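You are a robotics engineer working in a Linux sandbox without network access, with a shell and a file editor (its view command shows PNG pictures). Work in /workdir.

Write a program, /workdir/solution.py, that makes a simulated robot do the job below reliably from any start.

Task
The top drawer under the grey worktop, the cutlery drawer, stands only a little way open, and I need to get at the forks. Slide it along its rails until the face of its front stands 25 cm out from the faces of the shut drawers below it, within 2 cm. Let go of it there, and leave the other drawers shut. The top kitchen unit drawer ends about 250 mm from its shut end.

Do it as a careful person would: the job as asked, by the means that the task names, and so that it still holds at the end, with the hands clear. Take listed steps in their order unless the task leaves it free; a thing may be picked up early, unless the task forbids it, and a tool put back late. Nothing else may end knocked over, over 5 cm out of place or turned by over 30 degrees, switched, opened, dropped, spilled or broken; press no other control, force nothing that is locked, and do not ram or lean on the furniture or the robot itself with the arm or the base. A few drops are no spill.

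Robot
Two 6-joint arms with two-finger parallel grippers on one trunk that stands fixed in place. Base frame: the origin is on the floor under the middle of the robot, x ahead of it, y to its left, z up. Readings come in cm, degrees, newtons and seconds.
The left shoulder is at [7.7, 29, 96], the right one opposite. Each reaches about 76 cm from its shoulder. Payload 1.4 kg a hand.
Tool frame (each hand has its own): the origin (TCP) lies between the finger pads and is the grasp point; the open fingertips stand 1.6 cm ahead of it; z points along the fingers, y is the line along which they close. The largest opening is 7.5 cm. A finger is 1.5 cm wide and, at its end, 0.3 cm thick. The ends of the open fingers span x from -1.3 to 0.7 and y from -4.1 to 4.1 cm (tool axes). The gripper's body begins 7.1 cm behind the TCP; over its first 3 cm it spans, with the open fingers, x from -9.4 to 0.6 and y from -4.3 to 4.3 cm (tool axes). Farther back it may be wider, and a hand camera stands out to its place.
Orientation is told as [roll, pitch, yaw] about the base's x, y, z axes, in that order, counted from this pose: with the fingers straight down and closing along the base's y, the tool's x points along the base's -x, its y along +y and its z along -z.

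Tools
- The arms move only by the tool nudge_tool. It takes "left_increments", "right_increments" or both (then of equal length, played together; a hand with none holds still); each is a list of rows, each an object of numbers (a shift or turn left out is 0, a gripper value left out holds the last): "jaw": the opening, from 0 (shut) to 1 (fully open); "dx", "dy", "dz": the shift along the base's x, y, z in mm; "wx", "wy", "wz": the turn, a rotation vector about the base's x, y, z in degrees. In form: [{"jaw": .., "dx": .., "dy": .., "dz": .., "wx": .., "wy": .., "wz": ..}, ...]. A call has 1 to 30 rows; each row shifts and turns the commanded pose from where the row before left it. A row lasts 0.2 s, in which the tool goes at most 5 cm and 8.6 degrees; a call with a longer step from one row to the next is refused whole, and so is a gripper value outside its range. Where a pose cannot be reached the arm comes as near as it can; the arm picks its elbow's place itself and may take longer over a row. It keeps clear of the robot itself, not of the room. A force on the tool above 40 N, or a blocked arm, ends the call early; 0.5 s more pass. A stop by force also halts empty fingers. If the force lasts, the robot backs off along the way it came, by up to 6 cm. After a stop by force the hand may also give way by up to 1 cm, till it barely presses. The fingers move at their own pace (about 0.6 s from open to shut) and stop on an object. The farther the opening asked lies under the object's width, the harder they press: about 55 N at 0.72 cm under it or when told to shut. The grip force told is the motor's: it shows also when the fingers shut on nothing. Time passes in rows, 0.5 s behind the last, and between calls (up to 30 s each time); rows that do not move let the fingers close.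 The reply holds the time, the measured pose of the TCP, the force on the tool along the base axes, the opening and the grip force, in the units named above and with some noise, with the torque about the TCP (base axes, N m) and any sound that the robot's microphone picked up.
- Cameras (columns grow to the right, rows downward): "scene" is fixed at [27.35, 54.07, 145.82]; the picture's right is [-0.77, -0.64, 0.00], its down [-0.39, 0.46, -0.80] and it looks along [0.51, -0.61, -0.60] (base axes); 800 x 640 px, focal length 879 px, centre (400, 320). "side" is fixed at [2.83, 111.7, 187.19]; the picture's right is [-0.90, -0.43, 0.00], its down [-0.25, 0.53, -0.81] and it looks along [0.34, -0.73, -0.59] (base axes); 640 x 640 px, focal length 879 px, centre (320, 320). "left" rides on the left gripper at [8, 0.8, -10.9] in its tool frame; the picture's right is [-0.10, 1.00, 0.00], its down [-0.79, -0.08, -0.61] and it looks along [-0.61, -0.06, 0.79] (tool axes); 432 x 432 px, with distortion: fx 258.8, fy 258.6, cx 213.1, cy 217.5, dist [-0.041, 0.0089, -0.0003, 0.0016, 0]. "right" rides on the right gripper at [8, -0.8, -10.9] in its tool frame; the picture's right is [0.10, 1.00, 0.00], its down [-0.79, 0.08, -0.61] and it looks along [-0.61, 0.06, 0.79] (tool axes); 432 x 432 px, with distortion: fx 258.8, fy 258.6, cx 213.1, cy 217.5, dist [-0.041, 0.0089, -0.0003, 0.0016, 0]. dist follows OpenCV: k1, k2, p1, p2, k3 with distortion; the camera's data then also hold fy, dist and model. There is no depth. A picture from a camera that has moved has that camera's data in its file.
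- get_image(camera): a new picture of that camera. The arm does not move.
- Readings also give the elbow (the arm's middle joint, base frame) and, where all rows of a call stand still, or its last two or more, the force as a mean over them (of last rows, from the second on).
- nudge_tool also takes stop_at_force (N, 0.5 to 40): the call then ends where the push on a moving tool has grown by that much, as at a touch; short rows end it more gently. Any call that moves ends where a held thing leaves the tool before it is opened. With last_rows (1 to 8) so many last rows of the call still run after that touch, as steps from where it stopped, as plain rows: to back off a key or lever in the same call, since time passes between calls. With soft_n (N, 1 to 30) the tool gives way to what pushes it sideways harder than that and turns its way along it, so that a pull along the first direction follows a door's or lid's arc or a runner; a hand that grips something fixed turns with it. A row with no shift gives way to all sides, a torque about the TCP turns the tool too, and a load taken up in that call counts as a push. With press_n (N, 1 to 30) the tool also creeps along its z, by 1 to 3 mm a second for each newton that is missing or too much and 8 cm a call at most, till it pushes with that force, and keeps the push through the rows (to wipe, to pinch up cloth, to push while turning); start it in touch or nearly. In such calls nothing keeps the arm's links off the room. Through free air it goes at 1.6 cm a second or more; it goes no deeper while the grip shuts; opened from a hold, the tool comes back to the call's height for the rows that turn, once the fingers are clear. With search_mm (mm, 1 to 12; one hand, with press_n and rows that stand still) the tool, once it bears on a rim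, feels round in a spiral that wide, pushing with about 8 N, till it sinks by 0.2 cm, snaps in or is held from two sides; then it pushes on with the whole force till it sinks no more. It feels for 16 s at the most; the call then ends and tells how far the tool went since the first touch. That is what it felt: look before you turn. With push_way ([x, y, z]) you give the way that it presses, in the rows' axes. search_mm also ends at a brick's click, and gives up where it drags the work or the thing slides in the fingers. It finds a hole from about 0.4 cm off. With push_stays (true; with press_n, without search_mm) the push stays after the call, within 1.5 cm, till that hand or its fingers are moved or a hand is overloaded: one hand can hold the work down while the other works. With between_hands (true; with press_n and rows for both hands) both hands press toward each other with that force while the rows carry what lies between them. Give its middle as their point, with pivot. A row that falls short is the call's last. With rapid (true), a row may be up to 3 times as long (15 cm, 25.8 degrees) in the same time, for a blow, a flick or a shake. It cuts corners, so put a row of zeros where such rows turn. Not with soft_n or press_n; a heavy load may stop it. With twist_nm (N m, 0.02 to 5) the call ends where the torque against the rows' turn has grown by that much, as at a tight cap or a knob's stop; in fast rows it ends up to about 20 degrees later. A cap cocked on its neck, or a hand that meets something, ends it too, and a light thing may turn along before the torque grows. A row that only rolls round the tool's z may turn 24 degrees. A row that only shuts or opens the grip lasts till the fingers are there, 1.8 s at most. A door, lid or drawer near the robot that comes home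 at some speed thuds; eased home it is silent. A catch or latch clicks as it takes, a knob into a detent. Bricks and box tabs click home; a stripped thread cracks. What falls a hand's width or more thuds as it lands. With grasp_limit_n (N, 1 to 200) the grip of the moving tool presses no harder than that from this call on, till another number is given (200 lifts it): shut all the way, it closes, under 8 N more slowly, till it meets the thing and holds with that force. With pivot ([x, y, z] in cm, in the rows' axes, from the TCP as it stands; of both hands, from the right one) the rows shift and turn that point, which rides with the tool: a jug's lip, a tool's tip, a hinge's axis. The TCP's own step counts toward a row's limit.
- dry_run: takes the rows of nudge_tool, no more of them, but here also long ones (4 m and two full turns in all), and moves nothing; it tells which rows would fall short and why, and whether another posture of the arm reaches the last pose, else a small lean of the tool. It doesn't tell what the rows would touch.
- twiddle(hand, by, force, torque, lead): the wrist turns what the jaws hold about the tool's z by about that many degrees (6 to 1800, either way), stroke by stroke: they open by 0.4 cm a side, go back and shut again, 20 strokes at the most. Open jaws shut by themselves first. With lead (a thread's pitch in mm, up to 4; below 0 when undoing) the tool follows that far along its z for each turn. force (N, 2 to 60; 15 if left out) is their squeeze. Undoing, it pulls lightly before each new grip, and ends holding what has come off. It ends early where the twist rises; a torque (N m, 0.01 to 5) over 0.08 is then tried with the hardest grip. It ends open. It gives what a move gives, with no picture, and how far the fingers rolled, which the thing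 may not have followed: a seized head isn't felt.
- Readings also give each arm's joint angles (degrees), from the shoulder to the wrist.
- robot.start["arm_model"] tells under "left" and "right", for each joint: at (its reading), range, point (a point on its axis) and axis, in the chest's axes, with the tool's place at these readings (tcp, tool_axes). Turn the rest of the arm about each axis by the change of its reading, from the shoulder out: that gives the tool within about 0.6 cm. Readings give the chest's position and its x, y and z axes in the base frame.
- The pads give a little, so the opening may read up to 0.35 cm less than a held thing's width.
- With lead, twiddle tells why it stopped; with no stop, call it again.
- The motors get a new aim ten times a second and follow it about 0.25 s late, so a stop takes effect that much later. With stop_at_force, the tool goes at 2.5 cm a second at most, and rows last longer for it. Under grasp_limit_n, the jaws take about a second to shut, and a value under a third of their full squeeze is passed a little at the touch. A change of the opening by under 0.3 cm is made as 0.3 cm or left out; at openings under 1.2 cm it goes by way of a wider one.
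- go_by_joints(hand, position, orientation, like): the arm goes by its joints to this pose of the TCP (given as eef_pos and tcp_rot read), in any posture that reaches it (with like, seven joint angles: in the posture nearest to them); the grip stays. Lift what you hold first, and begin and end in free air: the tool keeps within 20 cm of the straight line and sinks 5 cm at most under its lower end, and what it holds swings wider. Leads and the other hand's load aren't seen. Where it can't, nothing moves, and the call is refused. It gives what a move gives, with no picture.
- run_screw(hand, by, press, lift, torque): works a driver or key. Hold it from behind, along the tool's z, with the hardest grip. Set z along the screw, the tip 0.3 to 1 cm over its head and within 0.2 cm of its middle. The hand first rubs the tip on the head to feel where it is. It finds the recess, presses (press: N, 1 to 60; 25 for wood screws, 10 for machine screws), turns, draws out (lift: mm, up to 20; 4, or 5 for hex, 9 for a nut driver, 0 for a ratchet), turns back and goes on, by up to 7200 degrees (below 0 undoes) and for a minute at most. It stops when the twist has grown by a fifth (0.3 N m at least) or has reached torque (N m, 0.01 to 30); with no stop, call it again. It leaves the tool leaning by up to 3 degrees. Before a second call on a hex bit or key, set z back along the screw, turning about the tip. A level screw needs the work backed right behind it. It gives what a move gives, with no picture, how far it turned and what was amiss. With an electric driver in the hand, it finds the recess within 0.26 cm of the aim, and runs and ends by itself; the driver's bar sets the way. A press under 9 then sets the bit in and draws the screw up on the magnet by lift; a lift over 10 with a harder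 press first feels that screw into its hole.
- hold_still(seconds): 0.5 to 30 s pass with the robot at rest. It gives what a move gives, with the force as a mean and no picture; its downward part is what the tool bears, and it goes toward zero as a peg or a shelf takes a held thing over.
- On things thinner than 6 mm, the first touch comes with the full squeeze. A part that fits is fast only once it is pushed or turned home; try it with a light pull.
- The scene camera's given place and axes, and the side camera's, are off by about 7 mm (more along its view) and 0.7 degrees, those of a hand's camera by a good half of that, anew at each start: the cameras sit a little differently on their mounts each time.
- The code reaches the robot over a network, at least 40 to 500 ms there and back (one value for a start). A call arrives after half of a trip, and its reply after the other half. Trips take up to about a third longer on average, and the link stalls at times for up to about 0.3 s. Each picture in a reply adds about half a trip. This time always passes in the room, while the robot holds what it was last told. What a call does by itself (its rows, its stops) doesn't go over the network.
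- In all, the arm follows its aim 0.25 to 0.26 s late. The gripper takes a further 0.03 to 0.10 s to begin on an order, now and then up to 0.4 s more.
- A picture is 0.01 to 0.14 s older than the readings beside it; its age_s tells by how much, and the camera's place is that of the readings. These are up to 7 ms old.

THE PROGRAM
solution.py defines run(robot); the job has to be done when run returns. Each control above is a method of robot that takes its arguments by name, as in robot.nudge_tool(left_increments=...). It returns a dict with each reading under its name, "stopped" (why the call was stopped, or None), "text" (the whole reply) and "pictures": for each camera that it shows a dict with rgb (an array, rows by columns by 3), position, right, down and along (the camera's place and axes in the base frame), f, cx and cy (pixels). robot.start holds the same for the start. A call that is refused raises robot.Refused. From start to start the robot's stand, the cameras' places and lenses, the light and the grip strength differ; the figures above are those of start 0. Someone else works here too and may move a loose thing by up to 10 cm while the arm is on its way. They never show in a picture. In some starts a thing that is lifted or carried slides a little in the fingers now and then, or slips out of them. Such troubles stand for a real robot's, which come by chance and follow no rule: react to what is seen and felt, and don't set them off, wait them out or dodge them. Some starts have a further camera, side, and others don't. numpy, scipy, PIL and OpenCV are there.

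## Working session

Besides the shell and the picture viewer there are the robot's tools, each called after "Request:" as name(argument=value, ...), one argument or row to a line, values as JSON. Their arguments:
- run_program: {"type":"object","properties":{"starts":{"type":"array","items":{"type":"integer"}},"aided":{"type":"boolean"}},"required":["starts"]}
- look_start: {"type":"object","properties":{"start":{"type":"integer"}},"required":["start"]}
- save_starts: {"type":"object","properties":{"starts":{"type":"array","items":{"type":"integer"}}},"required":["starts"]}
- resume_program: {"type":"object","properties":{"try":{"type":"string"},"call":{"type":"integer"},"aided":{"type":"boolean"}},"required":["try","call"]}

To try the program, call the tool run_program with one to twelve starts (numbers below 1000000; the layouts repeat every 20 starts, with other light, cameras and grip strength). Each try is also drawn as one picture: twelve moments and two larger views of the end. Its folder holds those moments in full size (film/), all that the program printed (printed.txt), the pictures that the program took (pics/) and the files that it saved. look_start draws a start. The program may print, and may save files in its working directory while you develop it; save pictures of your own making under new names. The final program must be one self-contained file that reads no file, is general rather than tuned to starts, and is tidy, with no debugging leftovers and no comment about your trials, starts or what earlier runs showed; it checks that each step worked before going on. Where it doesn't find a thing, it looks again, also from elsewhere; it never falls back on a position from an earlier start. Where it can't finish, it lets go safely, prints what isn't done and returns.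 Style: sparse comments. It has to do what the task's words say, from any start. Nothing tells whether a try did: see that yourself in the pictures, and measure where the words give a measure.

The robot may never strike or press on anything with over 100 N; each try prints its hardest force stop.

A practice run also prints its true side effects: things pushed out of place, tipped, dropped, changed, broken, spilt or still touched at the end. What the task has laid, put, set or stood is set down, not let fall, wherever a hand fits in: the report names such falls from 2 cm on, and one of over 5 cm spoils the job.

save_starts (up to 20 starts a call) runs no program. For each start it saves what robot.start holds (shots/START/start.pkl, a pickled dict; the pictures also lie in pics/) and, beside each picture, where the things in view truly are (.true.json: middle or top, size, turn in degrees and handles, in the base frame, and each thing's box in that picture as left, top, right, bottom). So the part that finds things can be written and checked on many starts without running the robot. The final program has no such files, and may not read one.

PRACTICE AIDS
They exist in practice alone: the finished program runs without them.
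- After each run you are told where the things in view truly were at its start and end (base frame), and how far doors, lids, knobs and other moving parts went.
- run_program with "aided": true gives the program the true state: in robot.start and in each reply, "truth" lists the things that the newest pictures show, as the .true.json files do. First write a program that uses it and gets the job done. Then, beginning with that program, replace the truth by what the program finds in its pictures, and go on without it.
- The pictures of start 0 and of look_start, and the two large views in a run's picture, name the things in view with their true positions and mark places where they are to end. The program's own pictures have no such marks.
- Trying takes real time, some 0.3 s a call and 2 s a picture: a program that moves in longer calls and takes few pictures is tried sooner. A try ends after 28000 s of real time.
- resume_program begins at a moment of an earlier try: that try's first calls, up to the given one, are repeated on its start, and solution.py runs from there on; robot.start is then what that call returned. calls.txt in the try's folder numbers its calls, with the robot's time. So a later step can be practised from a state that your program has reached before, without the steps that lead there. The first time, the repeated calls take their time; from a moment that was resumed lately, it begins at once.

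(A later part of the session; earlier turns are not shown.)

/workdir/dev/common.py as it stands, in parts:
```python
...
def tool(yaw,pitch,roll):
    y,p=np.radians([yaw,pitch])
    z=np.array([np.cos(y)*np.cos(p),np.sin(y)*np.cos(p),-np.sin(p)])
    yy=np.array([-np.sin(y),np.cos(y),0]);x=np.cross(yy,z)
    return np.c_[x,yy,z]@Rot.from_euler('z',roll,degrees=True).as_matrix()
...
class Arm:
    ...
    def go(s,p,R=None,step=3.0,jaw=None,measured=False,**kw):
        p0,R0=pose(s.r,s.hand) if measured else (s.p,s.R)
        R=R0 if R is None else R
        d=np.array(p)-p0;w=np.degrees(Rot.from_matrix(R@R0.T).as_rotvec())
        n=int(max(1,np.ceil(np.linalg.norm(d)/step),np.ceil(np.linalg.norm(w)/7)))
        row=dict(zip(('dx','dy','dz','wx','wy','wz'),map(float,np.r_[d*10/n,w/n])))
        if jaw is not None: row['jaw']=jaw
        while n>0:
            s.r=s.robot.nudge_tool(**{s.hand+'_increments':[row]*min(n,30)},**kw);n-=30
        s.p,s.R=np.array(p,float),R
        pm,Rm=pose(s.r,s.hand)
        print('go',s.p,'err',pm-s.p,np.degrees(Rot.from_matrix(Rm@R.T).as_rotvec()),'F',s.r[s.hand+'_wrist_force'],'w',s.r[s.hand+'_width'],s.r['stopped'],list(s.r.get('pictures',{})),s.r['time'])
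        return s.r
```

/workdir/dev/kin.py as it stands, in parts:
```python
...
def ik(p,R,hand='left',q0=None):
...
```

View /workdir/dev/v.png

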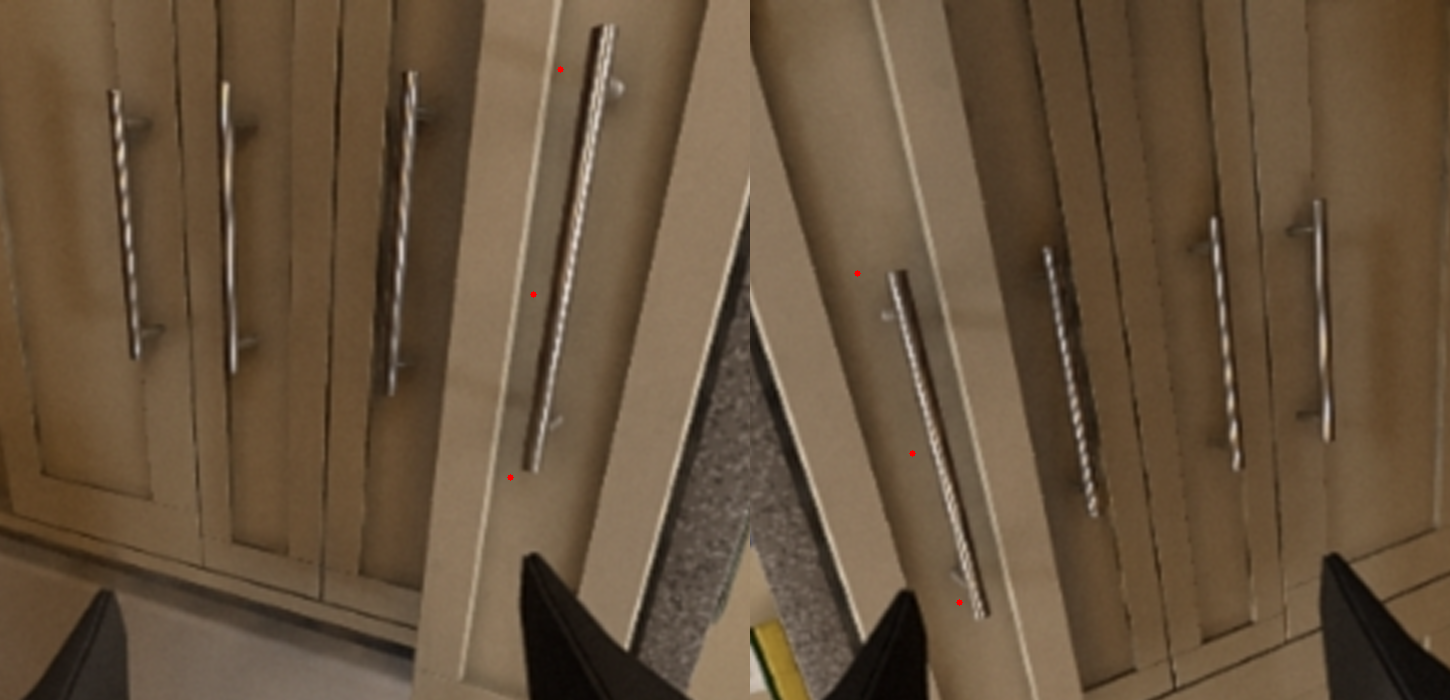

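```bash
cd /workdir; cat >> dev/common.py <<'EOF'
CAMP=np.array([8,.8,-10.9]);CAMR=np.array([[-.1,1,0],[-.79,-.08,-.61],[-.61,-.06,.79]])
def unit(v): return np.array(v,float)/np.linalg.norm(v)
def frame(a,b):
    a=unit(a);b=unit(b-a*(a@b));return np.c_[a,b,np.cross(a,b)]
def viewpose(c,T,sign=1):
    R=frame(np.array(T,float)-c,np.array([0,0,1.]))@frame(CAMR.T@[0,-.42,1],sign*CAMR[0]).T
    return c-R@CAMP,R
EOF
cat > dev/t1.py <<'EOF'
from kin import *
from common import viewpose
n=np.array([-.7071,.7071,0]);u=np.array([.7071,.7071,0]);Z=np.array([0,0,1.])
for h in ([73.6,-1.3,79.6],[66.5,-1.3,79.6]):
  for ex in (0,13):
    H=np.array(h)+ex*n
    for c in [(34,0,20),(34,-14,8),(32,16,8),(30,0,-8),(30,16,-8),(30,-14,-8)]:
        C=H+c[0]*n+c[1]*u+c[2]*Z
        T=H-6*n-16*Z
        p,R=viewpose(C,T)
        q,e=ik(p,R,q0=[20,60,0,80,-30,80,-90])
        print(h,ex,c,p,((p-H)@n).round(1),q,round(e,2))
    for back in (0,6,12):
      for roll in (90,-90):
        q,e=ik(H+back*n,tool(-45,20,roll),q0=[20,60,0,80,-30,80,-roll]);print('  grasp',back,roll,q,round(e,2))
for c in [(35,30,100),(35,10,104),(45,45,100),(35,25,112)]:
    p,R=viewpose(np.array(c,float),[75,-5,65]);q,e=ik(p,R,q0=[20,30,0,80,30,80,-90]);print(c,p,q,round(e,2))
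EOF
cd dev; python3 t1.py
```

```text
[73.6, -1.3, 79.6] 0 (34, 0, 20) [52.67 12.62 91.16] 24.6 [ 25.56  18.69   0.   120.78  -9.13  90.26 -97.18] 0.0
[73.6, -1.3, 79.6] 0 (34, -14, 8) [47.39  3.62 81.37] 22.0 [ 47.46  43.2    0.   120.68 -39.   123.43 -71.63] 0.0
[73.6, -1.3, 79.6] 0 (32, 16, 8) [61.81 20.69 81.24] 23.9 [   1.8    48.37    0.    108.32  -29.03   49.45 -118.  ] 1.11
[73.6, -1.3, 79.6] 0 (30, 0, -8) [57.58  7.71 68.85] 17.7 [ 27.12  83.52   0.   100.66 -81.99  87.49 -88.14] 0.0
[73.6, -1.3, 79.6] 0 (30, 16, -8) [63.51 17.92 69.08] 20.7 [   2.03   84.97    0.     87.91  -65.22   39.67 -101.07] 0.0
[73.6, -1.3, 79.6] 0 (30, -14, -8) [51.79  0.51 69.03] 16.7 [ 47.27  84.58   0.    92.23 -72.34 127.88 -78.37] 0.0
  grasp 0 90 [ 23.63  85.4    0.    42.05 -16.09  69.97 -97.63] 0.0
  grasp 0 -90 [16.53 98.93  0.   13.76 -1.68 65.78 80.26] 1.85
  grasp 6 90 [ 21.25  70.82   0.    74.22 -33.36  67.77 -98.56] 0.0
  grasp 6 -90 [ 13.1   80.34   0.    52.43 -19.56  60.23  77.98] 0.0
  grasp 12 90 [ 18.33  62.28   0.    94.67 -44.78  65.05 -99.75] 0.0
  grasp 12 -90 [  9.6   68.99   0.    77.63 -32.56  57.02  76.33] 0.0
[73.6, -1.3, 79.6] 13 (34, 0, 20) [43.48 21.81 91.16] 24.6 [  15.47   -5.29    0.    148.3   -12.26   82.59 -103.74] 0.0
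[73.6, -1.3, 79.6] 13 (34, -14, 8) [38.19 12.82 81.37] 22.0 [ 48.69  32.03   0.   153.31 -59.99 124.45 -70.77] 0.0
[73.6, -1.3, 79.6] 13 (32, 16, 8) [52.61 29.88 81.24] 23.9 [ -10.5    40.28    0.    134.02  -47.58   41.48 -118.  ] 3.96
[73.6, -1.3, 79.6] 13 (30, 0, -8) [48.39 16.9  68.85] 17.7 [ 18.34  71.91   0.   129.69 -88.    78.64 -91.39] 4.32
[73.6, -1.3, 79.6] 13 (30, 16, -8) [54.32 27.11 69.08] 20.7 [ -12.23   79.26    0.    111.45  -74.87   26.38 -110.76] 0.0
[73.6, -1.3, 79.6] 13 (30, -14, -8) [42.6   9.7  69.03] 16.7 [ 49.25  76.97   0.   123.34 -88.   131.78 -72.7 ] 2.26
  grasp 0 90 [ 17.77  61.11   0.    97.6  -46.46  64.54 -99.99] 0.0
  grasp 0 -90 [  8.95  67.58   0.    80.88 -34.22  56.43  76.02] 0.0
  grasp 6 90 [  13.96   55.28    0.    113.39  -55.65   61.01 -101.64] 0.0
  grasp 6 -90 [  4.59  60.55   0.    97.56 -42.56  52.47  73.76] 0.0
  grasp 12 90 [   9.05   51.06    0.    126.79  -63.64   56.52 -103.94] 0.0
  grasp 12 -90 [ -0.73  55.25   0.   110.81 -48.52  47.71  70.66] 0.0
[66.5, -1.3, 79.6] 0 (34, 0, 20) [45.57 12.62 91.16] 24.6 [ 31.35   6.81   0.   136.06 -12.37  94.68 -93.42] 0.0
[66.5, -1.3, 79.6] 0 (34, -14, 8) [40.29  3.62 81.37] 22.0 [ 56.22  37.98   0.   131.68 -40.82 130.46 -65.05] 0.0
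[66.5, -1.3, 79.6] 0 (32, 16, 8) [54.71 20.69 81.24] 23.9 [   2.21   40.05    0.    128.18  -40.54   49.84 -118.  ] 1.04
[66.5, -1.3, 79.6] 0 (30, 0, -8) [50.48  7.71 68.85] 17.7 [ 32.98  78.61   0.   115.81 -88.    93.83 -86.4 ] 1.7
[66.5, -1.3, 79.6] 0 (30, 16, -8) [56.41 17.92 69.08] 20.7 [   2.42   81.56    0.    107.47  -81.52   40.04 -100.89] 0.0
[66.5, -1.3, 79.6] 0 (30, -14, -8) [44.69  0.51 69.03] 16.7 [ 55.08  82.1    0.   104.63 -80.41 135.42 -75.6 ] 0.0
  grasp 0 90 [ 26.77  69.31   0.    78.03 -36.36  72.91 -96.43] 0.0
  grasp 0 -90 [ 18.06  76.07   0.    62.15 -26.01  64.81  80.13] 0.0
  grasp 6 90 [ 24.44  60.99   0.    98.41 -48.16  70.74 -97.31] 0.0
  grasp 6 -90 [ 14.95  66.     0.    85.2  -38.39  61.93  78.8 ] 0.0
  grasp 12 90 [ 21.47  55.05   0.   115.   -58.39  67.97 -98.47] 0.0
  grasp 12 -90 [ 11.11  59.05   0.   102.38 -47.75  58.4   77.06] 0.0
[66.5, -1.3, 79.6] 13 (34, 0, 20) [36.38 21.81 91.16] 24.6 [ 21.52 -24.12   0.   161.05  -6.53  87.19 -99.8 ] 0.0
[66.5, -1.3, 79.6] 13 (34, -14, 8) [31.09 12.82 81.37] 22.0 [ 62.91  27.88   0.   161.46 -56.41 135.52 -59.07] 0.0
[66.5, -1.3, 79.6] 13 (32, 16, 8) [45.51 29.88 81.24] 23.9 [ -11.83   35.95    0.    151.39  -60.72   41.28 -118.  ] 4.44
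[66.5, -1.3, 79.6] 13 (30, 0, -8) [41.29 16.9  68.85] 17.7 [ 25.38  65.28   0.   143.17 -88.    86.53 -88.05] 7.16
[66.5, -1.3, 79.6] 13 (30, 16, -8) [47.22 27.11 69.08] 20.7 [ -15.2    79.74    0.    126.43  -87.43   23.74 -113.97] 0.0
[66.5, -1.3, 79.6] 13 (30, -14, -8) [35.5   9.7  69.03] 16.7 [ 61.71  76.12   0.   131.64 -88.   144.18 -63.56] 2.69
  grasp 0 90 [ 20.9   54.24   0.   117.52 -60.02  67.44 -98.7 ] 0.0
  grasp 0 -90 [ 10.39  58.08   0.   104.9  -49.13  57.74  76.71] 0.0
  grasp 6 90 [  16.81   50.44    0.    131.5   -69.5    63.65 -100.39] 0.0
  grasp 6 -90 [  5.41  53.15   0.   118.54 -56.41  53.22  74.2 ] 0.0
  grasp 12 90 [  11.24   48.52    0.    143.76  -78.63   58.52 -102.88] 0.0
  grasp 12 -90 [ -0.88  49.46   0.   129.93 -61.78  47.58  70.57] 0.0
(35, 30, 100) [39.65 19.34 93.05] [ 25.61 -15.38   0.   158.07 -20.5   91.84 -92.81] 0.0
(35, 10, 104) [41.97  2.1  95.49] [ 54.48  21.25   0.   102.44  21.86 127.73 -55.84] 0.0
(45, 45, 100) [46.31 33.19 93.5 ] [ -15.36    1.14    0.    145.47  -19.12   45.35 -118.  ] 3.44
(35, 25, 112) [ 39.37  15.53 103.35] [ 37.07 -16.97   0.   125.84  24.47 105.1  -84.15] 0.0
```

```bash
cd /workdir; cat dev/common.py > solution.py; cat >> solution.py <<'EOF'
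def run(robot):
    a=Arm(robot);b=Arm(robot,'right')
    t=robot.start['truth'][0]
    H=np.array(t['handles'][0]);n=unit(t['axis']);Z=np.array([0,0,1.]);u=np.cross(n,Z)
    out=[]
    def snap(tag,cam='left'):
        g=robot.get_image(camera=cam)
        out.append(dict(tag=tag,pic=g['pictures'][cam],truth=g['truth'],read={k:v for k,v in a.r.items() if k not in('pictures','text')}))
        return g['truth']
    b.go([28,-32,104])
    for c in [(33,14,108),(36,28,104),(42,42,106)]:
        a.go(*viewpose(np.array(c,float),[75,-5,65]));snap('far')
    for c in [(32,0,18),(30,-10,6),(30,0,-5),(28,16,-5),(30,12,10)]:
        a.go(*viewpose(H+c[0]*n+c[1]*u+c[2]*Z,H-6*n-16*Z));snap('near')
    R=tool(-45,20,90)
    a.go(H-R[:,2]*12,R);snap('pre')
    a.go(H-R[:,2]*5,R);snap('pre')
    a.go(H,R,step=1);snap('at')
    a.go(H,jaw=0);a.go(H);print(a.r['left_grip_force']);print(snap('grip'))
    for k in (4,8,13):
        a.go(H+k*n,step=1);print(a.r['left_grip_force'],snap('pull'))
    a.go(a.p,jaw=1);print(snap('open'))
    H=H+13*n
    a.go(H+9*n+2*Z,step=2);print(snap('back'))
    for c in [(24,0,0),(24,14,-6),(22,24,2),(28,8,10)]:
        a.go(*viewpose(H+c[0]*n+c[1]*u+c[2]*Z,H-12*n-14*Z));snap('after')
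    pickle.dump(out,open('views.pkl','wb'))
EOF
```

```text
(no output)
```

Request:
run_program(
  starts=[0,1],
  aided=true,
)

```text
start 0: the program ran to its end; ended at 38 s after 44 calls; force stops 0; side effects: none; picture: runs/003_start0/film.png
truly, at the start (base frame, cm): top kitchen unit drawer middle [90.9, -18.6, 77.8], slid to 12.0 (shut 0.0, open 47.5)
truly, at the end (base frame, cm): top kitchen unit drawer middle [82.2, -9.9, 77.8], slid to 24.27 (shut 0.0, open 47.5); fork middle [77.3, -8.8, 77.0], turned -45.0 degrees; fork middle [74.4, -11.7, 77.0], turned -44.0 degrees; fork middle [71.5, -14.6, 77.0], turned -43.0 degrees; fork middle [68.7, -17.4, 77.0], turned -42.0 degrees; spoon middle [63.9, -22.2, 76.8], turned -45.0 degrees
truly, parts that move: top kitchen unit drawer slides from 0 (shut) to 475 (open) mm: 120 at the start, 115.7 to 242.7 on the way, 242.7 at the end; second kitchen unit drawer slides from 0 (shut) to 475 (open) mm: 0 at the start, 0 to 0 on the way, 0 at the end
rving spoon', 'centre': [86.2, -8.5, 77.0], 'size': [26.8, 5.7, 2.1], 'yaw': -47.0, 'tilt': 0, 'foot_top_z': [75.9, 78.1], 'handles': [[83.6, -5.8, 77.0]]}, {'name': 'wooden spoon', 'centre': [92.9, -5.2, 76.7], 'size': [29.9, 4.8, 1.6], 'yaw': -44.0, 'tilt': 0, 'foot_top_z': [75.9, 77.5], 'handles': [[88.6, -1.1, 76.6]]}, {'name': 'tongs', 'centre': [100.5, 1.5, 77.4], 'size': [26.9, 4.5, 3.0], 'yaw': -45.0, 'tilt': 0, 'foot_top_z': [75.9, 78.9], 'handles': [[97.2, 2.7, 77.4]]}]
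go [58.04 14.26 81.6 ] err [-0.87 -3.18 -1.47] [0.21 2.27 3.68] F [4.7, -1.3, -4.0] w 7.5 None [] 31.9
[{'name': 'top kitchen unit drawer', 'centre': [82.2, -9.9, 77.8], 'handles': [[64.9, 7.4, 79.6]], 'moves': 'slides', 'axis': [-0.71, 0.71, 0.0], 'now': 24.27, 'shut_open': [0.0, 47.5]}, {'name': 'fork', 'centre': [77.3, -8.8, 77.0], 'size': [19.5, 2.5, 2.2], 'yaw': -45.0, 'tilt': 0, 'foot_top_z': [75.9, 78.1], 'handles': [[75.3, -6.9, 76.7]]}, {'name': 'fork', 'centre': [74.4, -11.7, 77.0], 'size': [19.5, 2.5, 2.2], 'yaw': -44.0, 'tilt': 0, 'foot_top_z': [75.9, 78.1], 'handles': [[72.4, -9.8, 76.7]]}, {'name': 'fork', 'centre': [71.5, -14.6, 77.0], 'size': [19.5, 2.5, 2.2], 'yaw': -43.0, 'tilt': 0, 'foot_top_z': [75.9, 78.1], 'handles': [[69.5, -12.7, 76.7]]}, {'name': 'fork', 'centre': [68.7, -17.4, 77.0], 'size': [19.5, 2.5, 2.2], 'yaw': -42.0, 'tilt': 0, 'foot_top_z': [75.9, 78.1], 'handles': [[66.6, -15.6, 76.7]]}, {'name': 'spoon', 'centre': [63.9, -22.2, 76.8], 'size': [18.9, 3.9, 1.8], 'yaw': -45.0, 'tilt': 0, 'foot_top_z': [75.9, 77.7], 'handles': [[62.0, -20.4, 76.8]]}, {'name': 'serving spoon', 'centre': [86.2, -8.5, 77.0], 'size': [26.8, 5.7, 2.1], 'yaw': -47.0, 'tilt': 0, 'foot_top_z': [75.9, 78.1], 'handles': [[83.6, -5.8, 77.0]]}, {'name': 'wooden spoon', 'centre': [92.9, -5.2, 76.7], 'size': [29.9, 4.8, 1.6], 'yaw': -44.0, 'tilt': 0, 'foot_top_z': [75.9, 77.5], 'handles': [[88.6, -1.1, 76.6]]}, {'name': 'tongs', 'centre': [100.5, 1.5, 77.4], 'size': [26.9, 4.5, 3.0], 'yaw': -45.0, 'tilt': 0, 'foot_top_z': [75.9, 78.9], 'handles': [[97.2, 2.7, 77.4]]}]
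go [52.24 13.06 75.02] err [-0.46 -3.37 -0.18] [-0.77  0.77  3.11] F [0.3, 0.2, 3.9] w 7.5 None [] 33.2
go [57.77 21.47 71.03] err [-0.58 -3.34  0.09] [-0.51  0.91  3.36] F [-2.6, -1.1, 3.2] w 7.5 None [] 34.6
go [62.94 27.99 77.06] err [-2.76 -5.39 -3.27] [-3.    1.48  8.48] F [0.1, -1.6, -4.2] w 7.5 None [] 35.9
go [52.16 21.57 83.19] err [-2.49 -5.11 -2.66] [-1.85 -1.54  7.83] F [2.5, 0.1, 1.0] w 7.5 None [] 37.6

start 1: the program ran to its end; ended at 43 s after 44 calls; force stops 0; side effects: none; picture: runs/003_start1/film.png
truly, at the start (base frame, cm): top kitchen unit drawer middle [83.8, -18.6, 77.8], slid to 12.0 (shut 0.0, open 47.5)
truly, at the end (base frame, cm): top kitchen unit drawer middle [74.9, -9.7, 77.8], slid to 24.65 (shut 0.0, open 47.5); fork middle [64.2, -14.3, 77.0], turned -43.0 degrees; fork middle [61.3, -17.2, 77.0], turned -42.0 degrees; fork middle [67.1, -11.4, 77.0], turned -44.0 degrees; fork middle [69.9, -8.6, 77.0], turned -45.0 degrees; spoon middle [56.5, -22.0, 76.8], turned -45.0 degrees
truly, parts that move: top kitchen unit drawer slides from 0 (shut) to 475 (open) mm: 120 at the start, 120 to 246.5 on the way, 246.5 at the end; second kitchen unit drawer slides from 0 (shut) to 475 (open) mm: 0 at the start, 0 to 0 on the way, 0 at the end
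5, -22.0, 76.8], 'size': [18.9, 3.9, 1.8], 'yaw': -45.0, 'tilt': 0, 'foot_top_z': [75.9, 77.7], 'handles': [[54.7, -20.1, 76.8]]}, {'name': 'serving spoon', 'centre': [78.8, -8.3, 77.0], 'size': [26.8, 5.7, 2.1], 'yaw': -47.0, 'tilt': 0, 'foot_top_z': [75.9, 78.1], 'handles': [[76.3, -5.5, 77.0]]}, {'name': 'wooden spoon', 'centre': [85.5, -5.0, 76.7], 'size': [29.9, 4.8, 1.6], 'yaw': -44.0, 'tilt': 0, 'foot_top_z': [75.9, 77.5], 'handles': [[81.3, -0.8, 76.6]]}, {'name': 'tongs', 'centre': [93.1, 1.7, 77.4], 'size': [26.9, 4.5, 3.0], 'yaw': -45.0, 'tilt': 0, 'foot_top_z': [75.9, 78.9], 'handles': [[89.9, 3.0, 77.4]]}]
go [50.94 14.26 81.6 ] err [-0.98 -2.92 -1.2 ] [0.29 1.92 3.78] F [2.3, -1.6, -3.5] w 7.49 None [] 36.2
[{'name': 'top kitchen unit drawer', 'centre': [74.9, -9.7, 77.8], 'handles': [[57.6, 7.6, 79.6]], 'moves': 'slides', 'axis': [-0.71, 0.71, 0.0], 'now': 24.65, 'shut_open': [0.0, 47.5]}, {'name': 'fork', 'centre': [69.9, -8.6, 77.0], 'size': [19.5, 2.5, 2.2], 'yaw': -45.0, 'tilt': 0, 'foot_top_z': [75.9, 78.1], 'handles': [[68.0, -6.6, 76.7]]}, {'name': 'fork', 'centre': [67.1, -11.4, 77.0], 'size': [19.5, 2.5, 2.2], 'yaw': -44.0, 'tilt': 0, 'foot_top_z': [75.9, 78.1], 'handles': [[65.1, -9.5, 76.7]]}, {'name': 'fork', 'centre': [64.2, -14.3, 77.0], 'size': [19.5, 2.5, 2.2], 'yaw': -43.0, 'tilt': 0, 'foot_top_z': [75.9, 78.1], 'handles': [[62.2, -12.5, 76.7]]}, {'name': 'fork', 'centre': [61.3, -17.2, 77.0], 'size': [19.5, 2.5, 2.2], 'yaw': -42.0, 'tilt': 0, 'foot_top_z': [75.9, 78.1], 'handles': [[59.3, -15.4, 76.7]]}, {'name': 'spoon', 'centre': [56.5, -22.0, 76.8], 'size': [18.9, 3.9, 1.8], 'yaw': -45.0, 'tilt': 0, 'foot_top_z': [75.9, 77.7], 'handles': [[54.7, -20.1, 76.8]]}, {'name': 'serving spoon', 'centre': [78.8, -8.3, 77.0], 'size': [26.8, 5.7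, 2.1], 'yaw': -47.0, 'tilt': 0, 'foot_top_z': [75.9, 78.1], 'handles': [[76.3, -5.5, 77.0]]}, {'name': 'wooden spoon', 'centre': [85.5, -5.0, 76.7], 'size': [29.9, 4.8, 1.6], 'yaw': -44.0, 'tilt': 0, 'foot_top_z': [75.9, 77.5], 'handles': [[81.3, -0.8, 76.6]]}]
go [45.14 13.06 75.02] err [ 0.08 -2.54  0.11] [ 1.39  3.61 -0.2 ] F [0.5, -0.2, 4.3] w 7.49 None [] 37.8
go [50.67 21.47 71.03] err [ -5.21 -10.83   4.09] [ 9.87  8.66 20.32] F [-1.6, -1.1, 1.3] w 7.49 None [] 38.9
go [55.84 27.99 77.06] err [ -5.31 -10.89   4.47] [ 9.65  1.69 21.11] F [-0.3, -0.2, -3.2] w 7.49 None [] 40.6
go [45.06 21.57 83.19] err [ -4.92 -11.03   4.79] [10.76  2.47 19.94] F [-0.3, 1.6, -2.9] w 7.49 None [] 42.5
```

```bash
cd /workdir; for s in 0 1; do sed -E "s/\[\{'name': 'top kitchen[^}]*'now': ([0-9.]+).*/now \1/" runs/003_start$s/printed.txt | cut -c1-170; done
```

```text
go [ 28. -32. 104.] err [-0.22  1.87 -0.76] [-0.6  0.1 -0.1] F [-0.7, 2.1, -2.2] w 7.5 None [] 2.2
go [39.35  5.69 99.39] err [ 0.03 -0.06 -0.3 ] [0.27 0.4  0.4 ] F [2.8, -4.3, 0.2] w 7.5 None [] 6.0
go [40.44 17.75 96.34] err [ 0.19 -0.05 -0.02] [ 0.16  0.38 -0.01] F [2.1, -2.2, -1.0] w 7.5 None [] 7.6
go [43.83 30.76 98.66] err [-0.76 -3.18 -0.79] [0.45 0.14 4.15] F [-4.3, -2.6, -2.7] w 7.5 None [] 9.0
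go [54.1  11.19 89.18] err [-0.8  -3.18 -0.16] [-0.01 -0.46  3.36] F [-5.9, 5.2, 1.0] w 7.5 None [] 11.5
go [52.33  3.19 79.19] err [-0.8  -3.18 -0.3 ] [-0.11  0.78  3.53] F [-3.5, 5.1, 3.3] w 7.5 None [] 13.1
go [57.4   7.89 70.9 ] err [-0.77 -3.13 -0.22] [-0.66  1.27  3.73] F [-3.0, 0.0, 1.3] w 7.5 None [] 14.6
go [64.55 16.76 71.04] err [-0.58 -3.44  0.41] [-0.38  0.45  3.87] F [-2.7, -0.3, 2.1] w 7.5 None [] 16.0
go [61.09 16.89 82.46] err [-0.62 -3.43 -0.68] [-0.33  0.42  3.86] F [4.9, -1.2, -4.0] w 7.5 None [] 17.5
go [65.63  6.67 83.7 ] err [-1.06 -3.3  -0.16] [0.04 1.2  3.29] F [-4.3, 2.6, 4.0] w 7.5 None [] 18.9
go [70.28  2.02 81.31] err [-0.77 -3.26  0.29] [-0.5  0.2  3.2] F [-10.6, 5.7, 5.2] w 7.5 None [] 20.3
go [73.6 -1.3 79.6] err [-0.69 -3.3   0.48] [-0.71 -0.02  3.2 ] F [-14.4, 8.6, 6.1] w 7.5 None [] 22.1
go [73.6 -1.3 79.6] err [-0.6  -3.32  0.7 ] [ 0.6  -1.54  2.89] F [-10.1, 5.7, 3.1] w 1.03 None [] 23.3
go [73.6 -1.3 79.6] err [-0.6  -3.32  0.7 ] [ 0.6  -1.54  2.89] F [-9.6, 5.9, 3.9] w 1.03 None [] 24.1
55.0
now 11.57
go [70.77  1.53 79.6 ] err [-0.19 -3.42  0.72] [-0.01 -2.33  3.18] F [13.4, -6.2, 0.6] w 1.06 None [] 25.6
55.3 now 15.18
go [67.94  4.36 79.6 ] err [-0.25 -3.52  0.64] [-0.01 -2.33  3.08] F [14.5, -5.2, 0.0] w 1.06 None [] 27.2
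54.7 now 19.22
go [64.41  7.89 79.6 ] err [-0.22 -3.32  0.49] [ 0.13 -2.33  3.08] F [8.6, -2.2, -0.4] w 1.06 None [] 29.0
55.2 now 24.27
go [64.41  7.89 79.6 ] err [-0.78 -3.04 -0.8 ] [0.26 0.86 3.5 ] F [2.8, -1.4, -2.2] w 7.5 None [] 30.3
now 24.27
go [58.04 14.26 81.6 ] err [-0.87 -3.18 -1.47] [0.21 2.27 3.68] F [4.7, -1.3, -4.0] w 7.5 None [] 31.9
now 24.27
go [52.24 13.06 75.02] err [-0.46 -3.37 -0.18] [-0.77  0.77  3.11] F [0.3, 0.2, 3.9] w 7.5 None [] 33.2
go [57.77 21.47 71.03] err [-0.58 -3.34  0.09] [-0.51  0.91  3.36] F [-2.6, -1.1, 3.2] w 7.5 None [] 34.6
go [62.94 27.99 77.06] err [-2.76 -5.39 -3.27] [-3.    1.48  8.48] F [0.1, -1.6, -4.2] w 7.5 None [] 35.9
go [52.16 21.57 83.19] err [-2.49 -5.11 -2.66] [-1.85 -1.54  7.83] F [2.5, 0.1, 1.0] w 7.5 None [] 37.6
go [ 28. -32. 104.] err [ 0.21  0.69 -0.91] [-0.5  0.6 -0.3] F [-0.4, 1.1, -1.6] w 7.49 None [] 2.5
go [39.35  5.69 99.39] err [-0.05  0.03 -0.2 ] [0.19 0.51 0.21] F [3.8, -5.5, 1.3] w 7.49 None [] 6.3
go [40.44 17.75 96.34] err [-0.07  0.1  -0.06] [0.11 0.29 0.48] F [2.8, -1.7, 1.0] w 7.49 None [] 8.2
go [43.83 30.76 98.66] err [-1.1  -3.24 -0.82] [0.07 0.31 3.94] F [-5.1, -2.2, -2.9] w 7.49 None [] 9.9
go [47.   11.19 89.18] err [-0.66 -3.12 -0.55] [0.32 0.15 3.13] F [-4.4, 4.7, 1.8] w 7.49 None [] 12.3
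go [45.23  3.19 79.19] err [-0.79 -3.18 -0.29] [-0.13  0.68  3.22] F [-2.4, 4.4, 4.1] w 7.49 None [] 14.2
go [50.3   7.89 70.9 ] err [-0.65 -3.16 -0.52] [-0.52  1.54  3.62] F [-1.7, 0.6, 4.5] w 7.49 None [] 15.9
go [57.45 16.76 71.04] err [-1.   -3.15 -0.96] [-0.07  1.69  3.73] F [-1.9, 0.0, -1.0] w 7.49 None [] 17.6
go [53.99 16.89 82.46] err [-0.61 -2.95 -0.67] [-0.26  0.21  3.46] F [1.0, -0.6, -3.6] w 7.49 None [] 19.3
go [58.53  6.67 83.7 ] err [-1.1  -2.84 -0.36] [-0.1   0.92  3.1 ] F [-4.4, 2.8, 2.5] w 7.49 None [] 21.0
go [63.18  2.02 81.31] err [-0.77 -2.85  0.05] [-0.5   0.06  3.2 ] F [-6.0, 5.0, 4.4] w 7.49 None [] 22.5
go [66.5 -1.3 79.6] err [-0.72 -3.07  0.19] [-0.64  0.05  3.1 ] F [-7.3, 5.0, 3.6] w 7.49 None [] 24.6
go [66.5 -1.3 79.6] err [-1.22 -2.6  -1.79] [1.21 3.93 3.84] F [-0.3, 1.8, 0.6] w 1.12 None [] 26.1
go [66.5 -1.3 79.6] err [-1.22 -2.6  -1.8 ] [1.21 3.93 3.84] F [-0.8, 1.0, 2.2] w 1.12 None [] 26.9
59.4
now 12.01
go [63.67  1.53 79.6 ] err [-0.9  -2.92 -1.81] [0.33 2.7  3.97] F [8.0, -3.8, 0.3] w 1.12 None [] 28.8
59.3 now 15.57
go [60.84  4.36 79.6 ] err [-1.08 -2.82 -1.87] [0.33 2.7  3.97] F [6.3, -3.4, 0.0] w 1.12 None [] 30.8
59.5 now 19.77
go [57.31  7.89 79.6 ] err [-1.09 -2.95 -1.96] [0.25 2.91 4.06] F [5.4, -3.1, 0.7] w 1.12 None [] 32.9
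58.6 now 24.65
go [57.31  7.89 79.6 ] err [-1.1  -2.96 -1.69] [0.35 2.28 3.88] F [1.9, -1.4, -4.8] w 7.49 None [] 34.4
now 24.65
go [50.94 14.26 81.6 ] err [-0.98 -2.92 -1.2 ] [0.29 1.92 3.78] F [2.3, -1.6, -3.5] w 7.49 None [] 36.2
now 24.65
go [45.14 13.06 75.02] err [ 0.08 -2.54  0.11] [ 1.39  3.61 -0.2 ] F [0.5, -0.2, 4.3] w 7.49 None [] 37.8
go [50.67 21.47 71.03] err [ -5.21 -10.83   4.09] [ 9.87  8.66 20.32] F [-1.6, -1.1, 1.3] w 7.49 None [] 38.9
go [55.84 27.99 77.06] err [ -5.31 -10.89   4.47] [ 9.65  1.69 21.11] F [-0.3, -0.2, -3.2] w 7.49 None [] 40.6
go [45.06 21.57 83.19] err [ -4.92 -11.03   4.79] [10.76  2.47 19.94] F [-0.3, 1.6, -2.9] w 7.49 None [] 42.5
```

View /workdir/runs/003_start0/film.png

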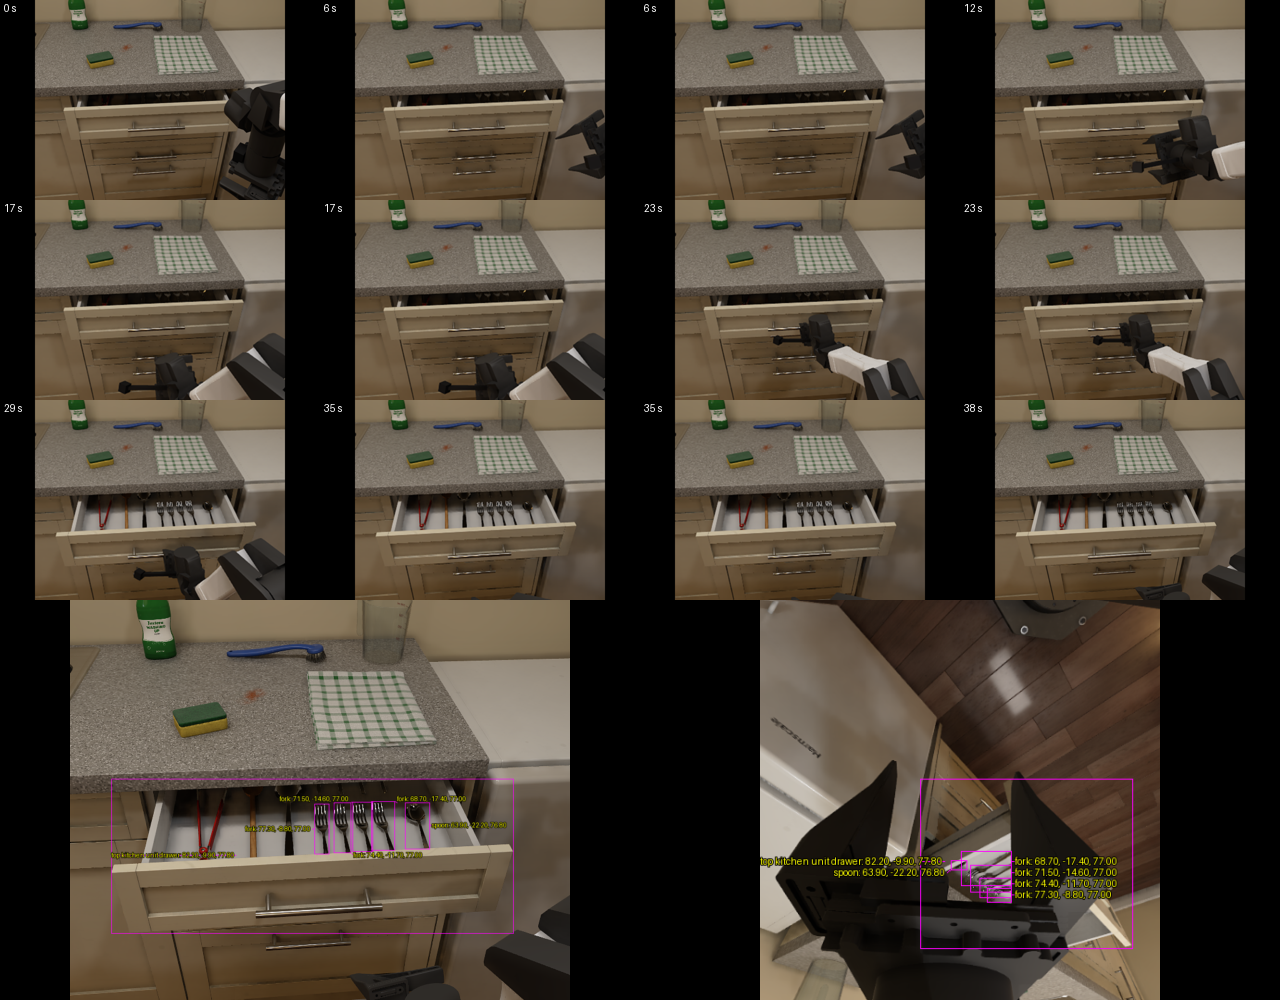

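```bash
cd /workdir; cat > dev/sheet.py <<'EOF'
import pickle,cv2,numpy as np,sys
def sheet(ims,path,cols=5,s=1):
    ims=[cv2.resize(i,None,fx=s,fy=s,interpolation=cv2.INTER_AREA) if s!=1 else i for i in ims]
    while len(ims)%cols: ims.append(np.zeros_like(ims[0]))
    cv2.imwrite(path,np.vstack([np.hstack(ims[k:k+cols]) for k in range(0,len(ims),cols)]))
if __name__=='__main__':
    v=pickle.load(open(sys.argv[1],'rb'))
    ims=[]
    for i,g in enumerate(v):
        im=g['pic']['rgb'][:340,:,::-1].copy();cv2.putText(im,f"{i} {g['tag']}",(5,330),0,.7,(0,255,255),2);ims.append(im)
    sheet(ims,'/workdir/dev/v.png',5,.8)
EOF
python3 dev/sheet.py runs/003_start1/views.pkl
```

```text
(no output)
```

View /workdir/dev/v.png

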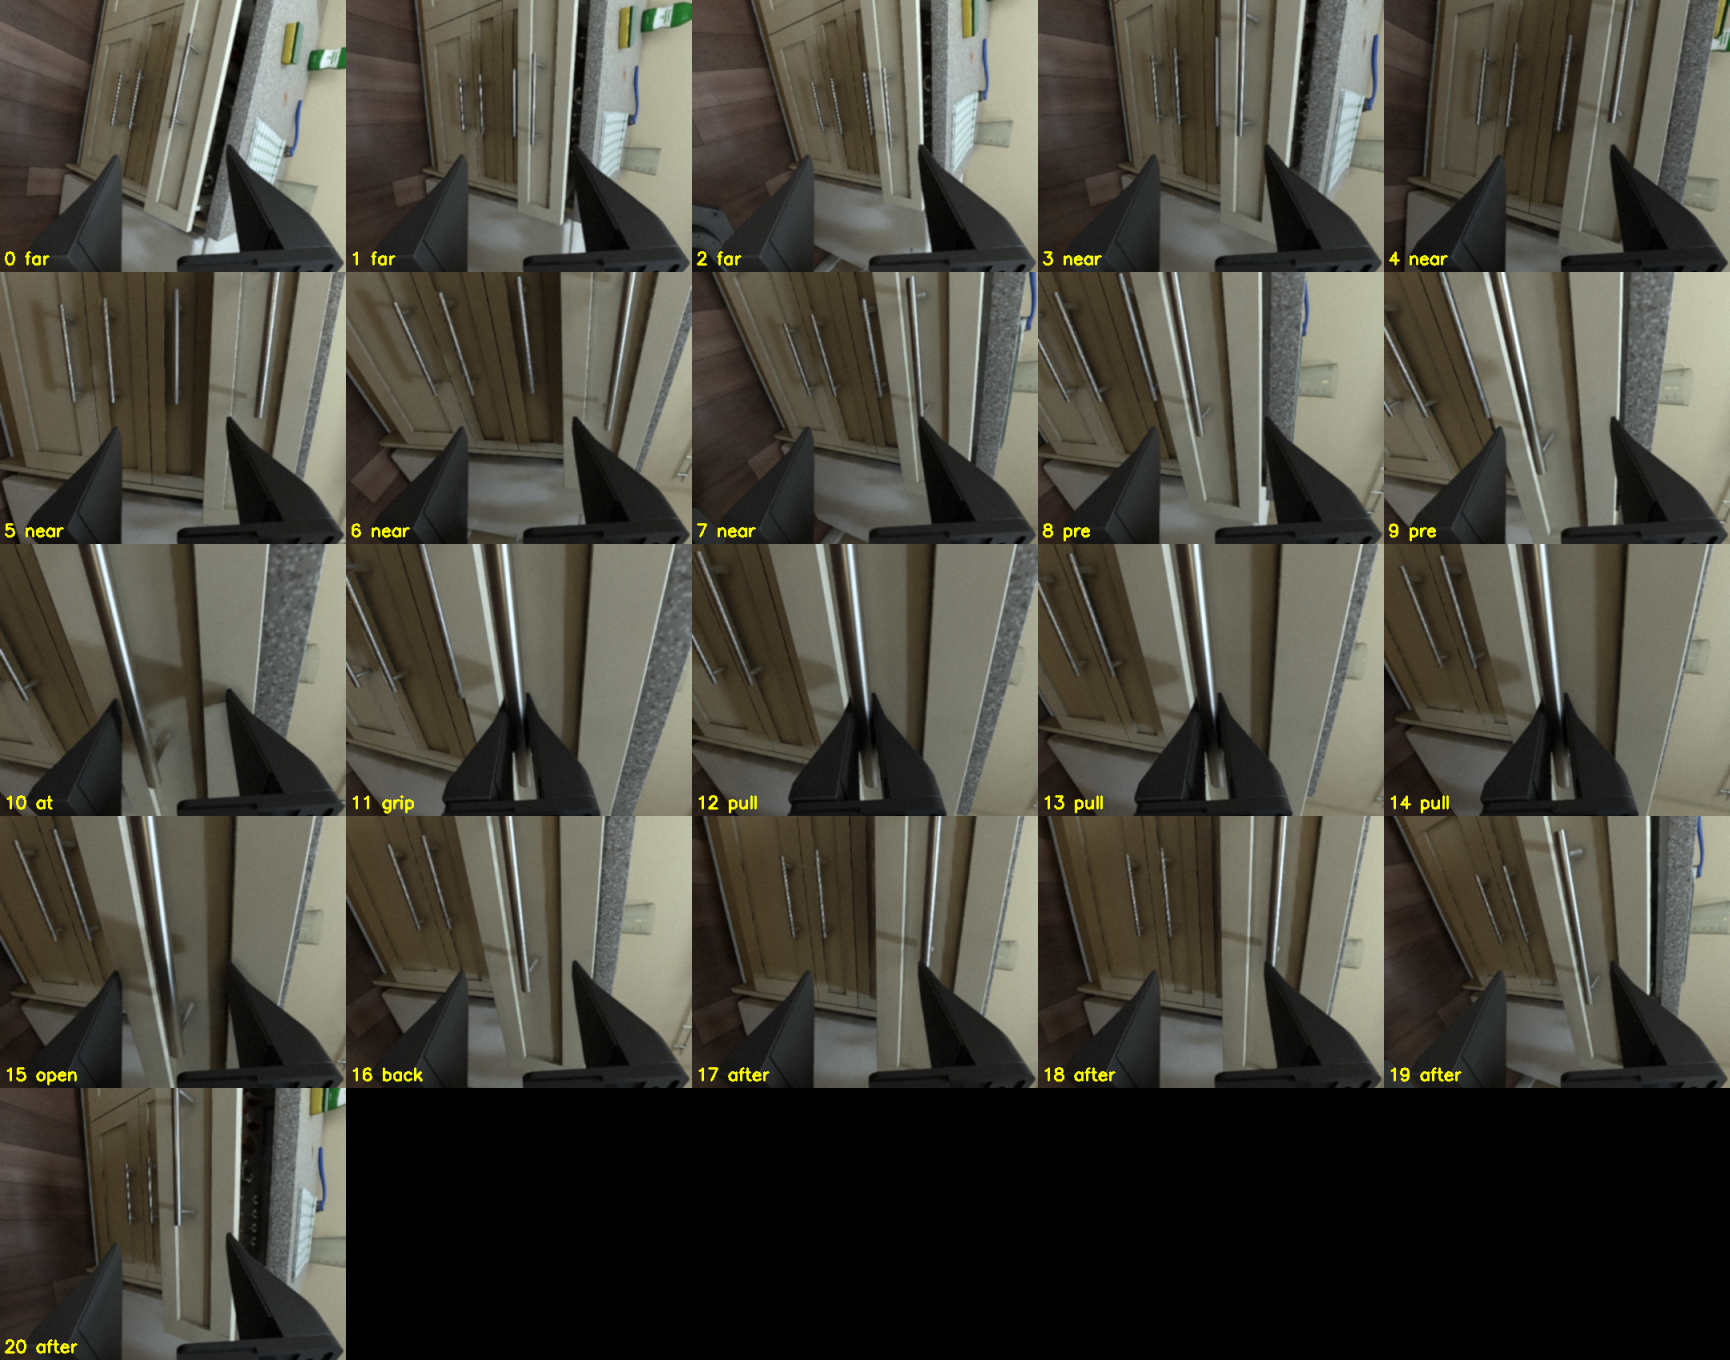

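```bash
cd /workdir; cat >> dev/common.py <<'EOF'
def view0(c,T):
    d=np.array(T,float)-c
    R=frame(d,np.cross([0,0,1.],d))@frame(CAMR.T@[0,-.43,1],CAMR[0]).T
    return c-R@CAMP,R
EOF
cat > dev/t1.py <<'EOF'
from kin import *
from common import view0
n=np.array([-.7071,.7071,0]);u=np.array([.7071,.7071,0]);Z=np.array([0,0,1.])
for h in ([73.6,-1.3,79.6],[66.5,-1.3,79.6]):
  for ex,cs in ((0,[(36,-12,16),(36,-12,0),(34,4,-2),(32,18,2),(34,18,18),(36,3,24)]),(13,[(30,-8,12),(30,4,4),(28,16,2),(28,18,14),(30,4,20)])):
    H=np.array(h)+ex*n
    for c in cs:
        C=H+c[0]*n+c[1]*u+c[2]*Z
        a=(H-C)/np.linalg.norm(H-C);b=H-(12+ex)*n-32*Z-C;b/=np.linalg.norm(b)
        p,R=view0(C,C+a+b)
        q,e=ik(p,R,q0=[20,40,0,100,0,80,0])
        print(h[0],ex,c,p,((p-H)@n).round(1),q.round(),round(e,2),np.degrees(np.arccos(a@b)).round())
for c in [(28,14,104),(30,28,102),(40,40,102),(28,26,114)]:
    p,R=view0(np.array(c,float),[75,-5,65]);q,e=ik(p,R,q0=[20,30,0,80,30,80,0]);print(c,p,q,round(e,2))
EOF
cd dev; python3 t1.py
```

```text
73.6 0 (36, -12, 16) [51.31  9.33 92.88] 23.3 [23. 24.  0. 95. 20. 86.  2.] 0.0 22.0
73.6 0 (36, -12, 0) [51.49  9.21 80.9 ] 23.1 [ 23.  35.   0. 123. -37.  85.   3.] 0.0 33.0
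73.6 0 (34, 4, -2) [60.85 15.13 79.28] 20.6 [  6.  52.   0.  93. -16.  52. -20.] 0.0 36.0
73.6 0 (32, 18, 2) [68.05 21.24 82.21] 19.9 [ -2.  84.   0.  14.  53.  38. -52.] 1.52 33.0
73.6 0 (34, 18, 18) [66.77 23.07 94.48] 22.1 [ -0.  69.   0.  14.  70.  53. -53.] 4.22 21.0
73.6 0 (36, 3, 24) [58.59 16.6  99.07] 23.3 [ 10.  56.   0.  21.  75.  69. -28.] 0.0 16.0
73.6 13 (30, -8, 12) [48.77 16.11 89.75] 16.9 [ 14.  16.   0. 116.   5.  76.  -8.] 0.0 18.0
73.6 13 (30, 4, 4) [54.53 21.4  83.98] 16.5 [ -0.  34.   0. 107.  -3.  50. -30.] 0.0 26.0
73.6 13 (28, 16, 2) [60.79 26.41 82.61] 15.6 [ -8.  60.   0.  60.  41.  34. -61.] 0.0 31.0
73.6 13 (28, 18, 14) [61.59 27.75 91.4 ] 16.0 [ -6.  70.   0.  14.  81.  47. -66.] 0.92 20.0
73.6 13 (30, 4, 20) [54.19 21.83 95.76] 17.1 [  4.  32.   0.  72.  49.  64. -35.] 0.0 10.0
66.5 0 (36, -12, 16) [44.21  9.33 92.88] 23.3 [ 28.  10.   0. 112.  15.  89.   5.] 0.0 22.0
66.5 0 (36, -12, 0) [44.39  9.21 80.9 ] 23.1 [ 28.  27.   0. 140. -46.  89.   5.] 0.0 33.0
66.5 0 (34, 4, -2) [53.75 15.13 79.28] 20.6 [  7.  41.   0. 115. -28.  53. -20.] 0.0 36.0
66.5 0 (32, 18, 2) [60.95 21.24 82.21] 19.9 [ -2.  60.   0.  61.  36.  37. -56.] 0.0 33.0
66.5 0 (34, 18, 18) [59.67 23.07 94.48] 22.1 [ -0.  66.   0.  14.  84.  53. -59.] 0.24 21.0
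66.5 0 (36, 3, 24) [51.49 16.6  99.07] 23.3 [ 12.  28.   0.  70.  54.  70. -27.] 0.0 16.0
66.5 13 (30, -8, 12) [41.67 16.11 89.75] 16.9 [ 17.   2.   0. 132.   2.  78.  -6.] 0.0 18.0
66.5 13 (30, 4, 4) [47.43 21.4  83.98] 16.5 [ -1.  22.   0. 126. -10.  50. -30.] 0.0 26.0
66.5 13 (28, 16, 2) [53.69 26.41 82.61] 15.6 [-10.  44.   0.  89.  29.  34. -64.] 0.0 31.0
66.5 13 (28, 18, 14) [54.49 27.75 91.4 ] 16.0 [ -7.  43.   0.  64.  62.  47. -69.] 0.0 20.0
66.5 13 (30, 4, 20) [47.09 21.83 95.76] 17.1 [  4.  15.   0.  96.  42.  64. -35.] 0.0 10.0
(28, 14, 104) [ 40.09   9.1  100.35] [ 32.67   3.27   0.   101.23  38.02  96.47  14.13] 0.0
(30, 28, 102) [40.69 20.14 99.28] [  9.61  -6.02   0.   114.13  33.11  72.47 -14.78] 0.0
(40, 40, 102) [48.15 29.5  99.41] [ -9.21  17.38   0.    85.92  53.02  53.56 -47.78] 0.0
(28, 26, 114) [ 38.68  18.94 109.57] [14.93 -0.7   0.   82.18 65.44 79.59 -9.72] 0.0
```

```bash
cd /workdir; cat dev/common.py > solution.py; cat >> solution.py <<'EOF'
def run(robot):
    a=Arm(robot);b=Arm(robot,'right')
    t=robot.start['truth'][0]
    H=np.array(t['handles'][0]);n=unit(t['axis']);Z=np.array([0,0,1.]);u=np.cross(n,Z)
    out=[];log=[]
    import builtins
    def snap(tag,cam='left'):
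        g=robot.get_image(camera=cam)
        tr=[x for x in g['truth'] if x['name'].startswith('top')]
        out.append(dict(tag=tag,pic=g['pictures'][cam],truth=tr,read={k:v for k,v in a.r.items() if k not in('pictures','text','truth')}))
        return tr[0]['now'] if tr else None
    def view(c,ex):
        C=H+c[0]*n+c[1]*u+c[2]*Z
        a.go(*view0(C,C+unit(H-C)+unit(H-(12+ex)*n-32*Z-C)),measured=True)
    for c in [(28,16,104),(32,34,102)]:
        a.go(*view0(np.array(c,float),[80,0,68]),measured=True);snap('far')
    for c in [(36,-10,14),(36,-10,-2),(35,10,-2),(37,8,14)]:
        view(c,0);snap('near')
    R=tool(-45,20,90)
    a.go(H-R[:,2]*15+4*u,R,measured=True);snap('pre')
    a.go(H-R[:,2]*7,R,measured=True);snap('pre')
    a.go(H,R,step=1,measured=True);snap('at')
    a.go(a.p,jaw=0);print(snap('grip'))
    a.go(a.p+13*n,step=1);print(snap('pull'))
    a.go(a.p,jaw=1)
    H=H+13*n
    a.go(H-R[:,2]*13+4*u,R,step=2,measured=True);print(snap('back'))
    for c in [(29,12,4),(30,2,3),(30,-6,12)]:
        view(c,13);snap('after')
    pickle.dump(out,open('views.pkl','wb'))
EOF
sed -i "s/        print('go',s.p,'err'/        if np.linalg.norm(pm-s.p)>1.3 or s.r['stopped']: print('go',s.p,'err'/" solution.py
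```

```text
(no output)
```

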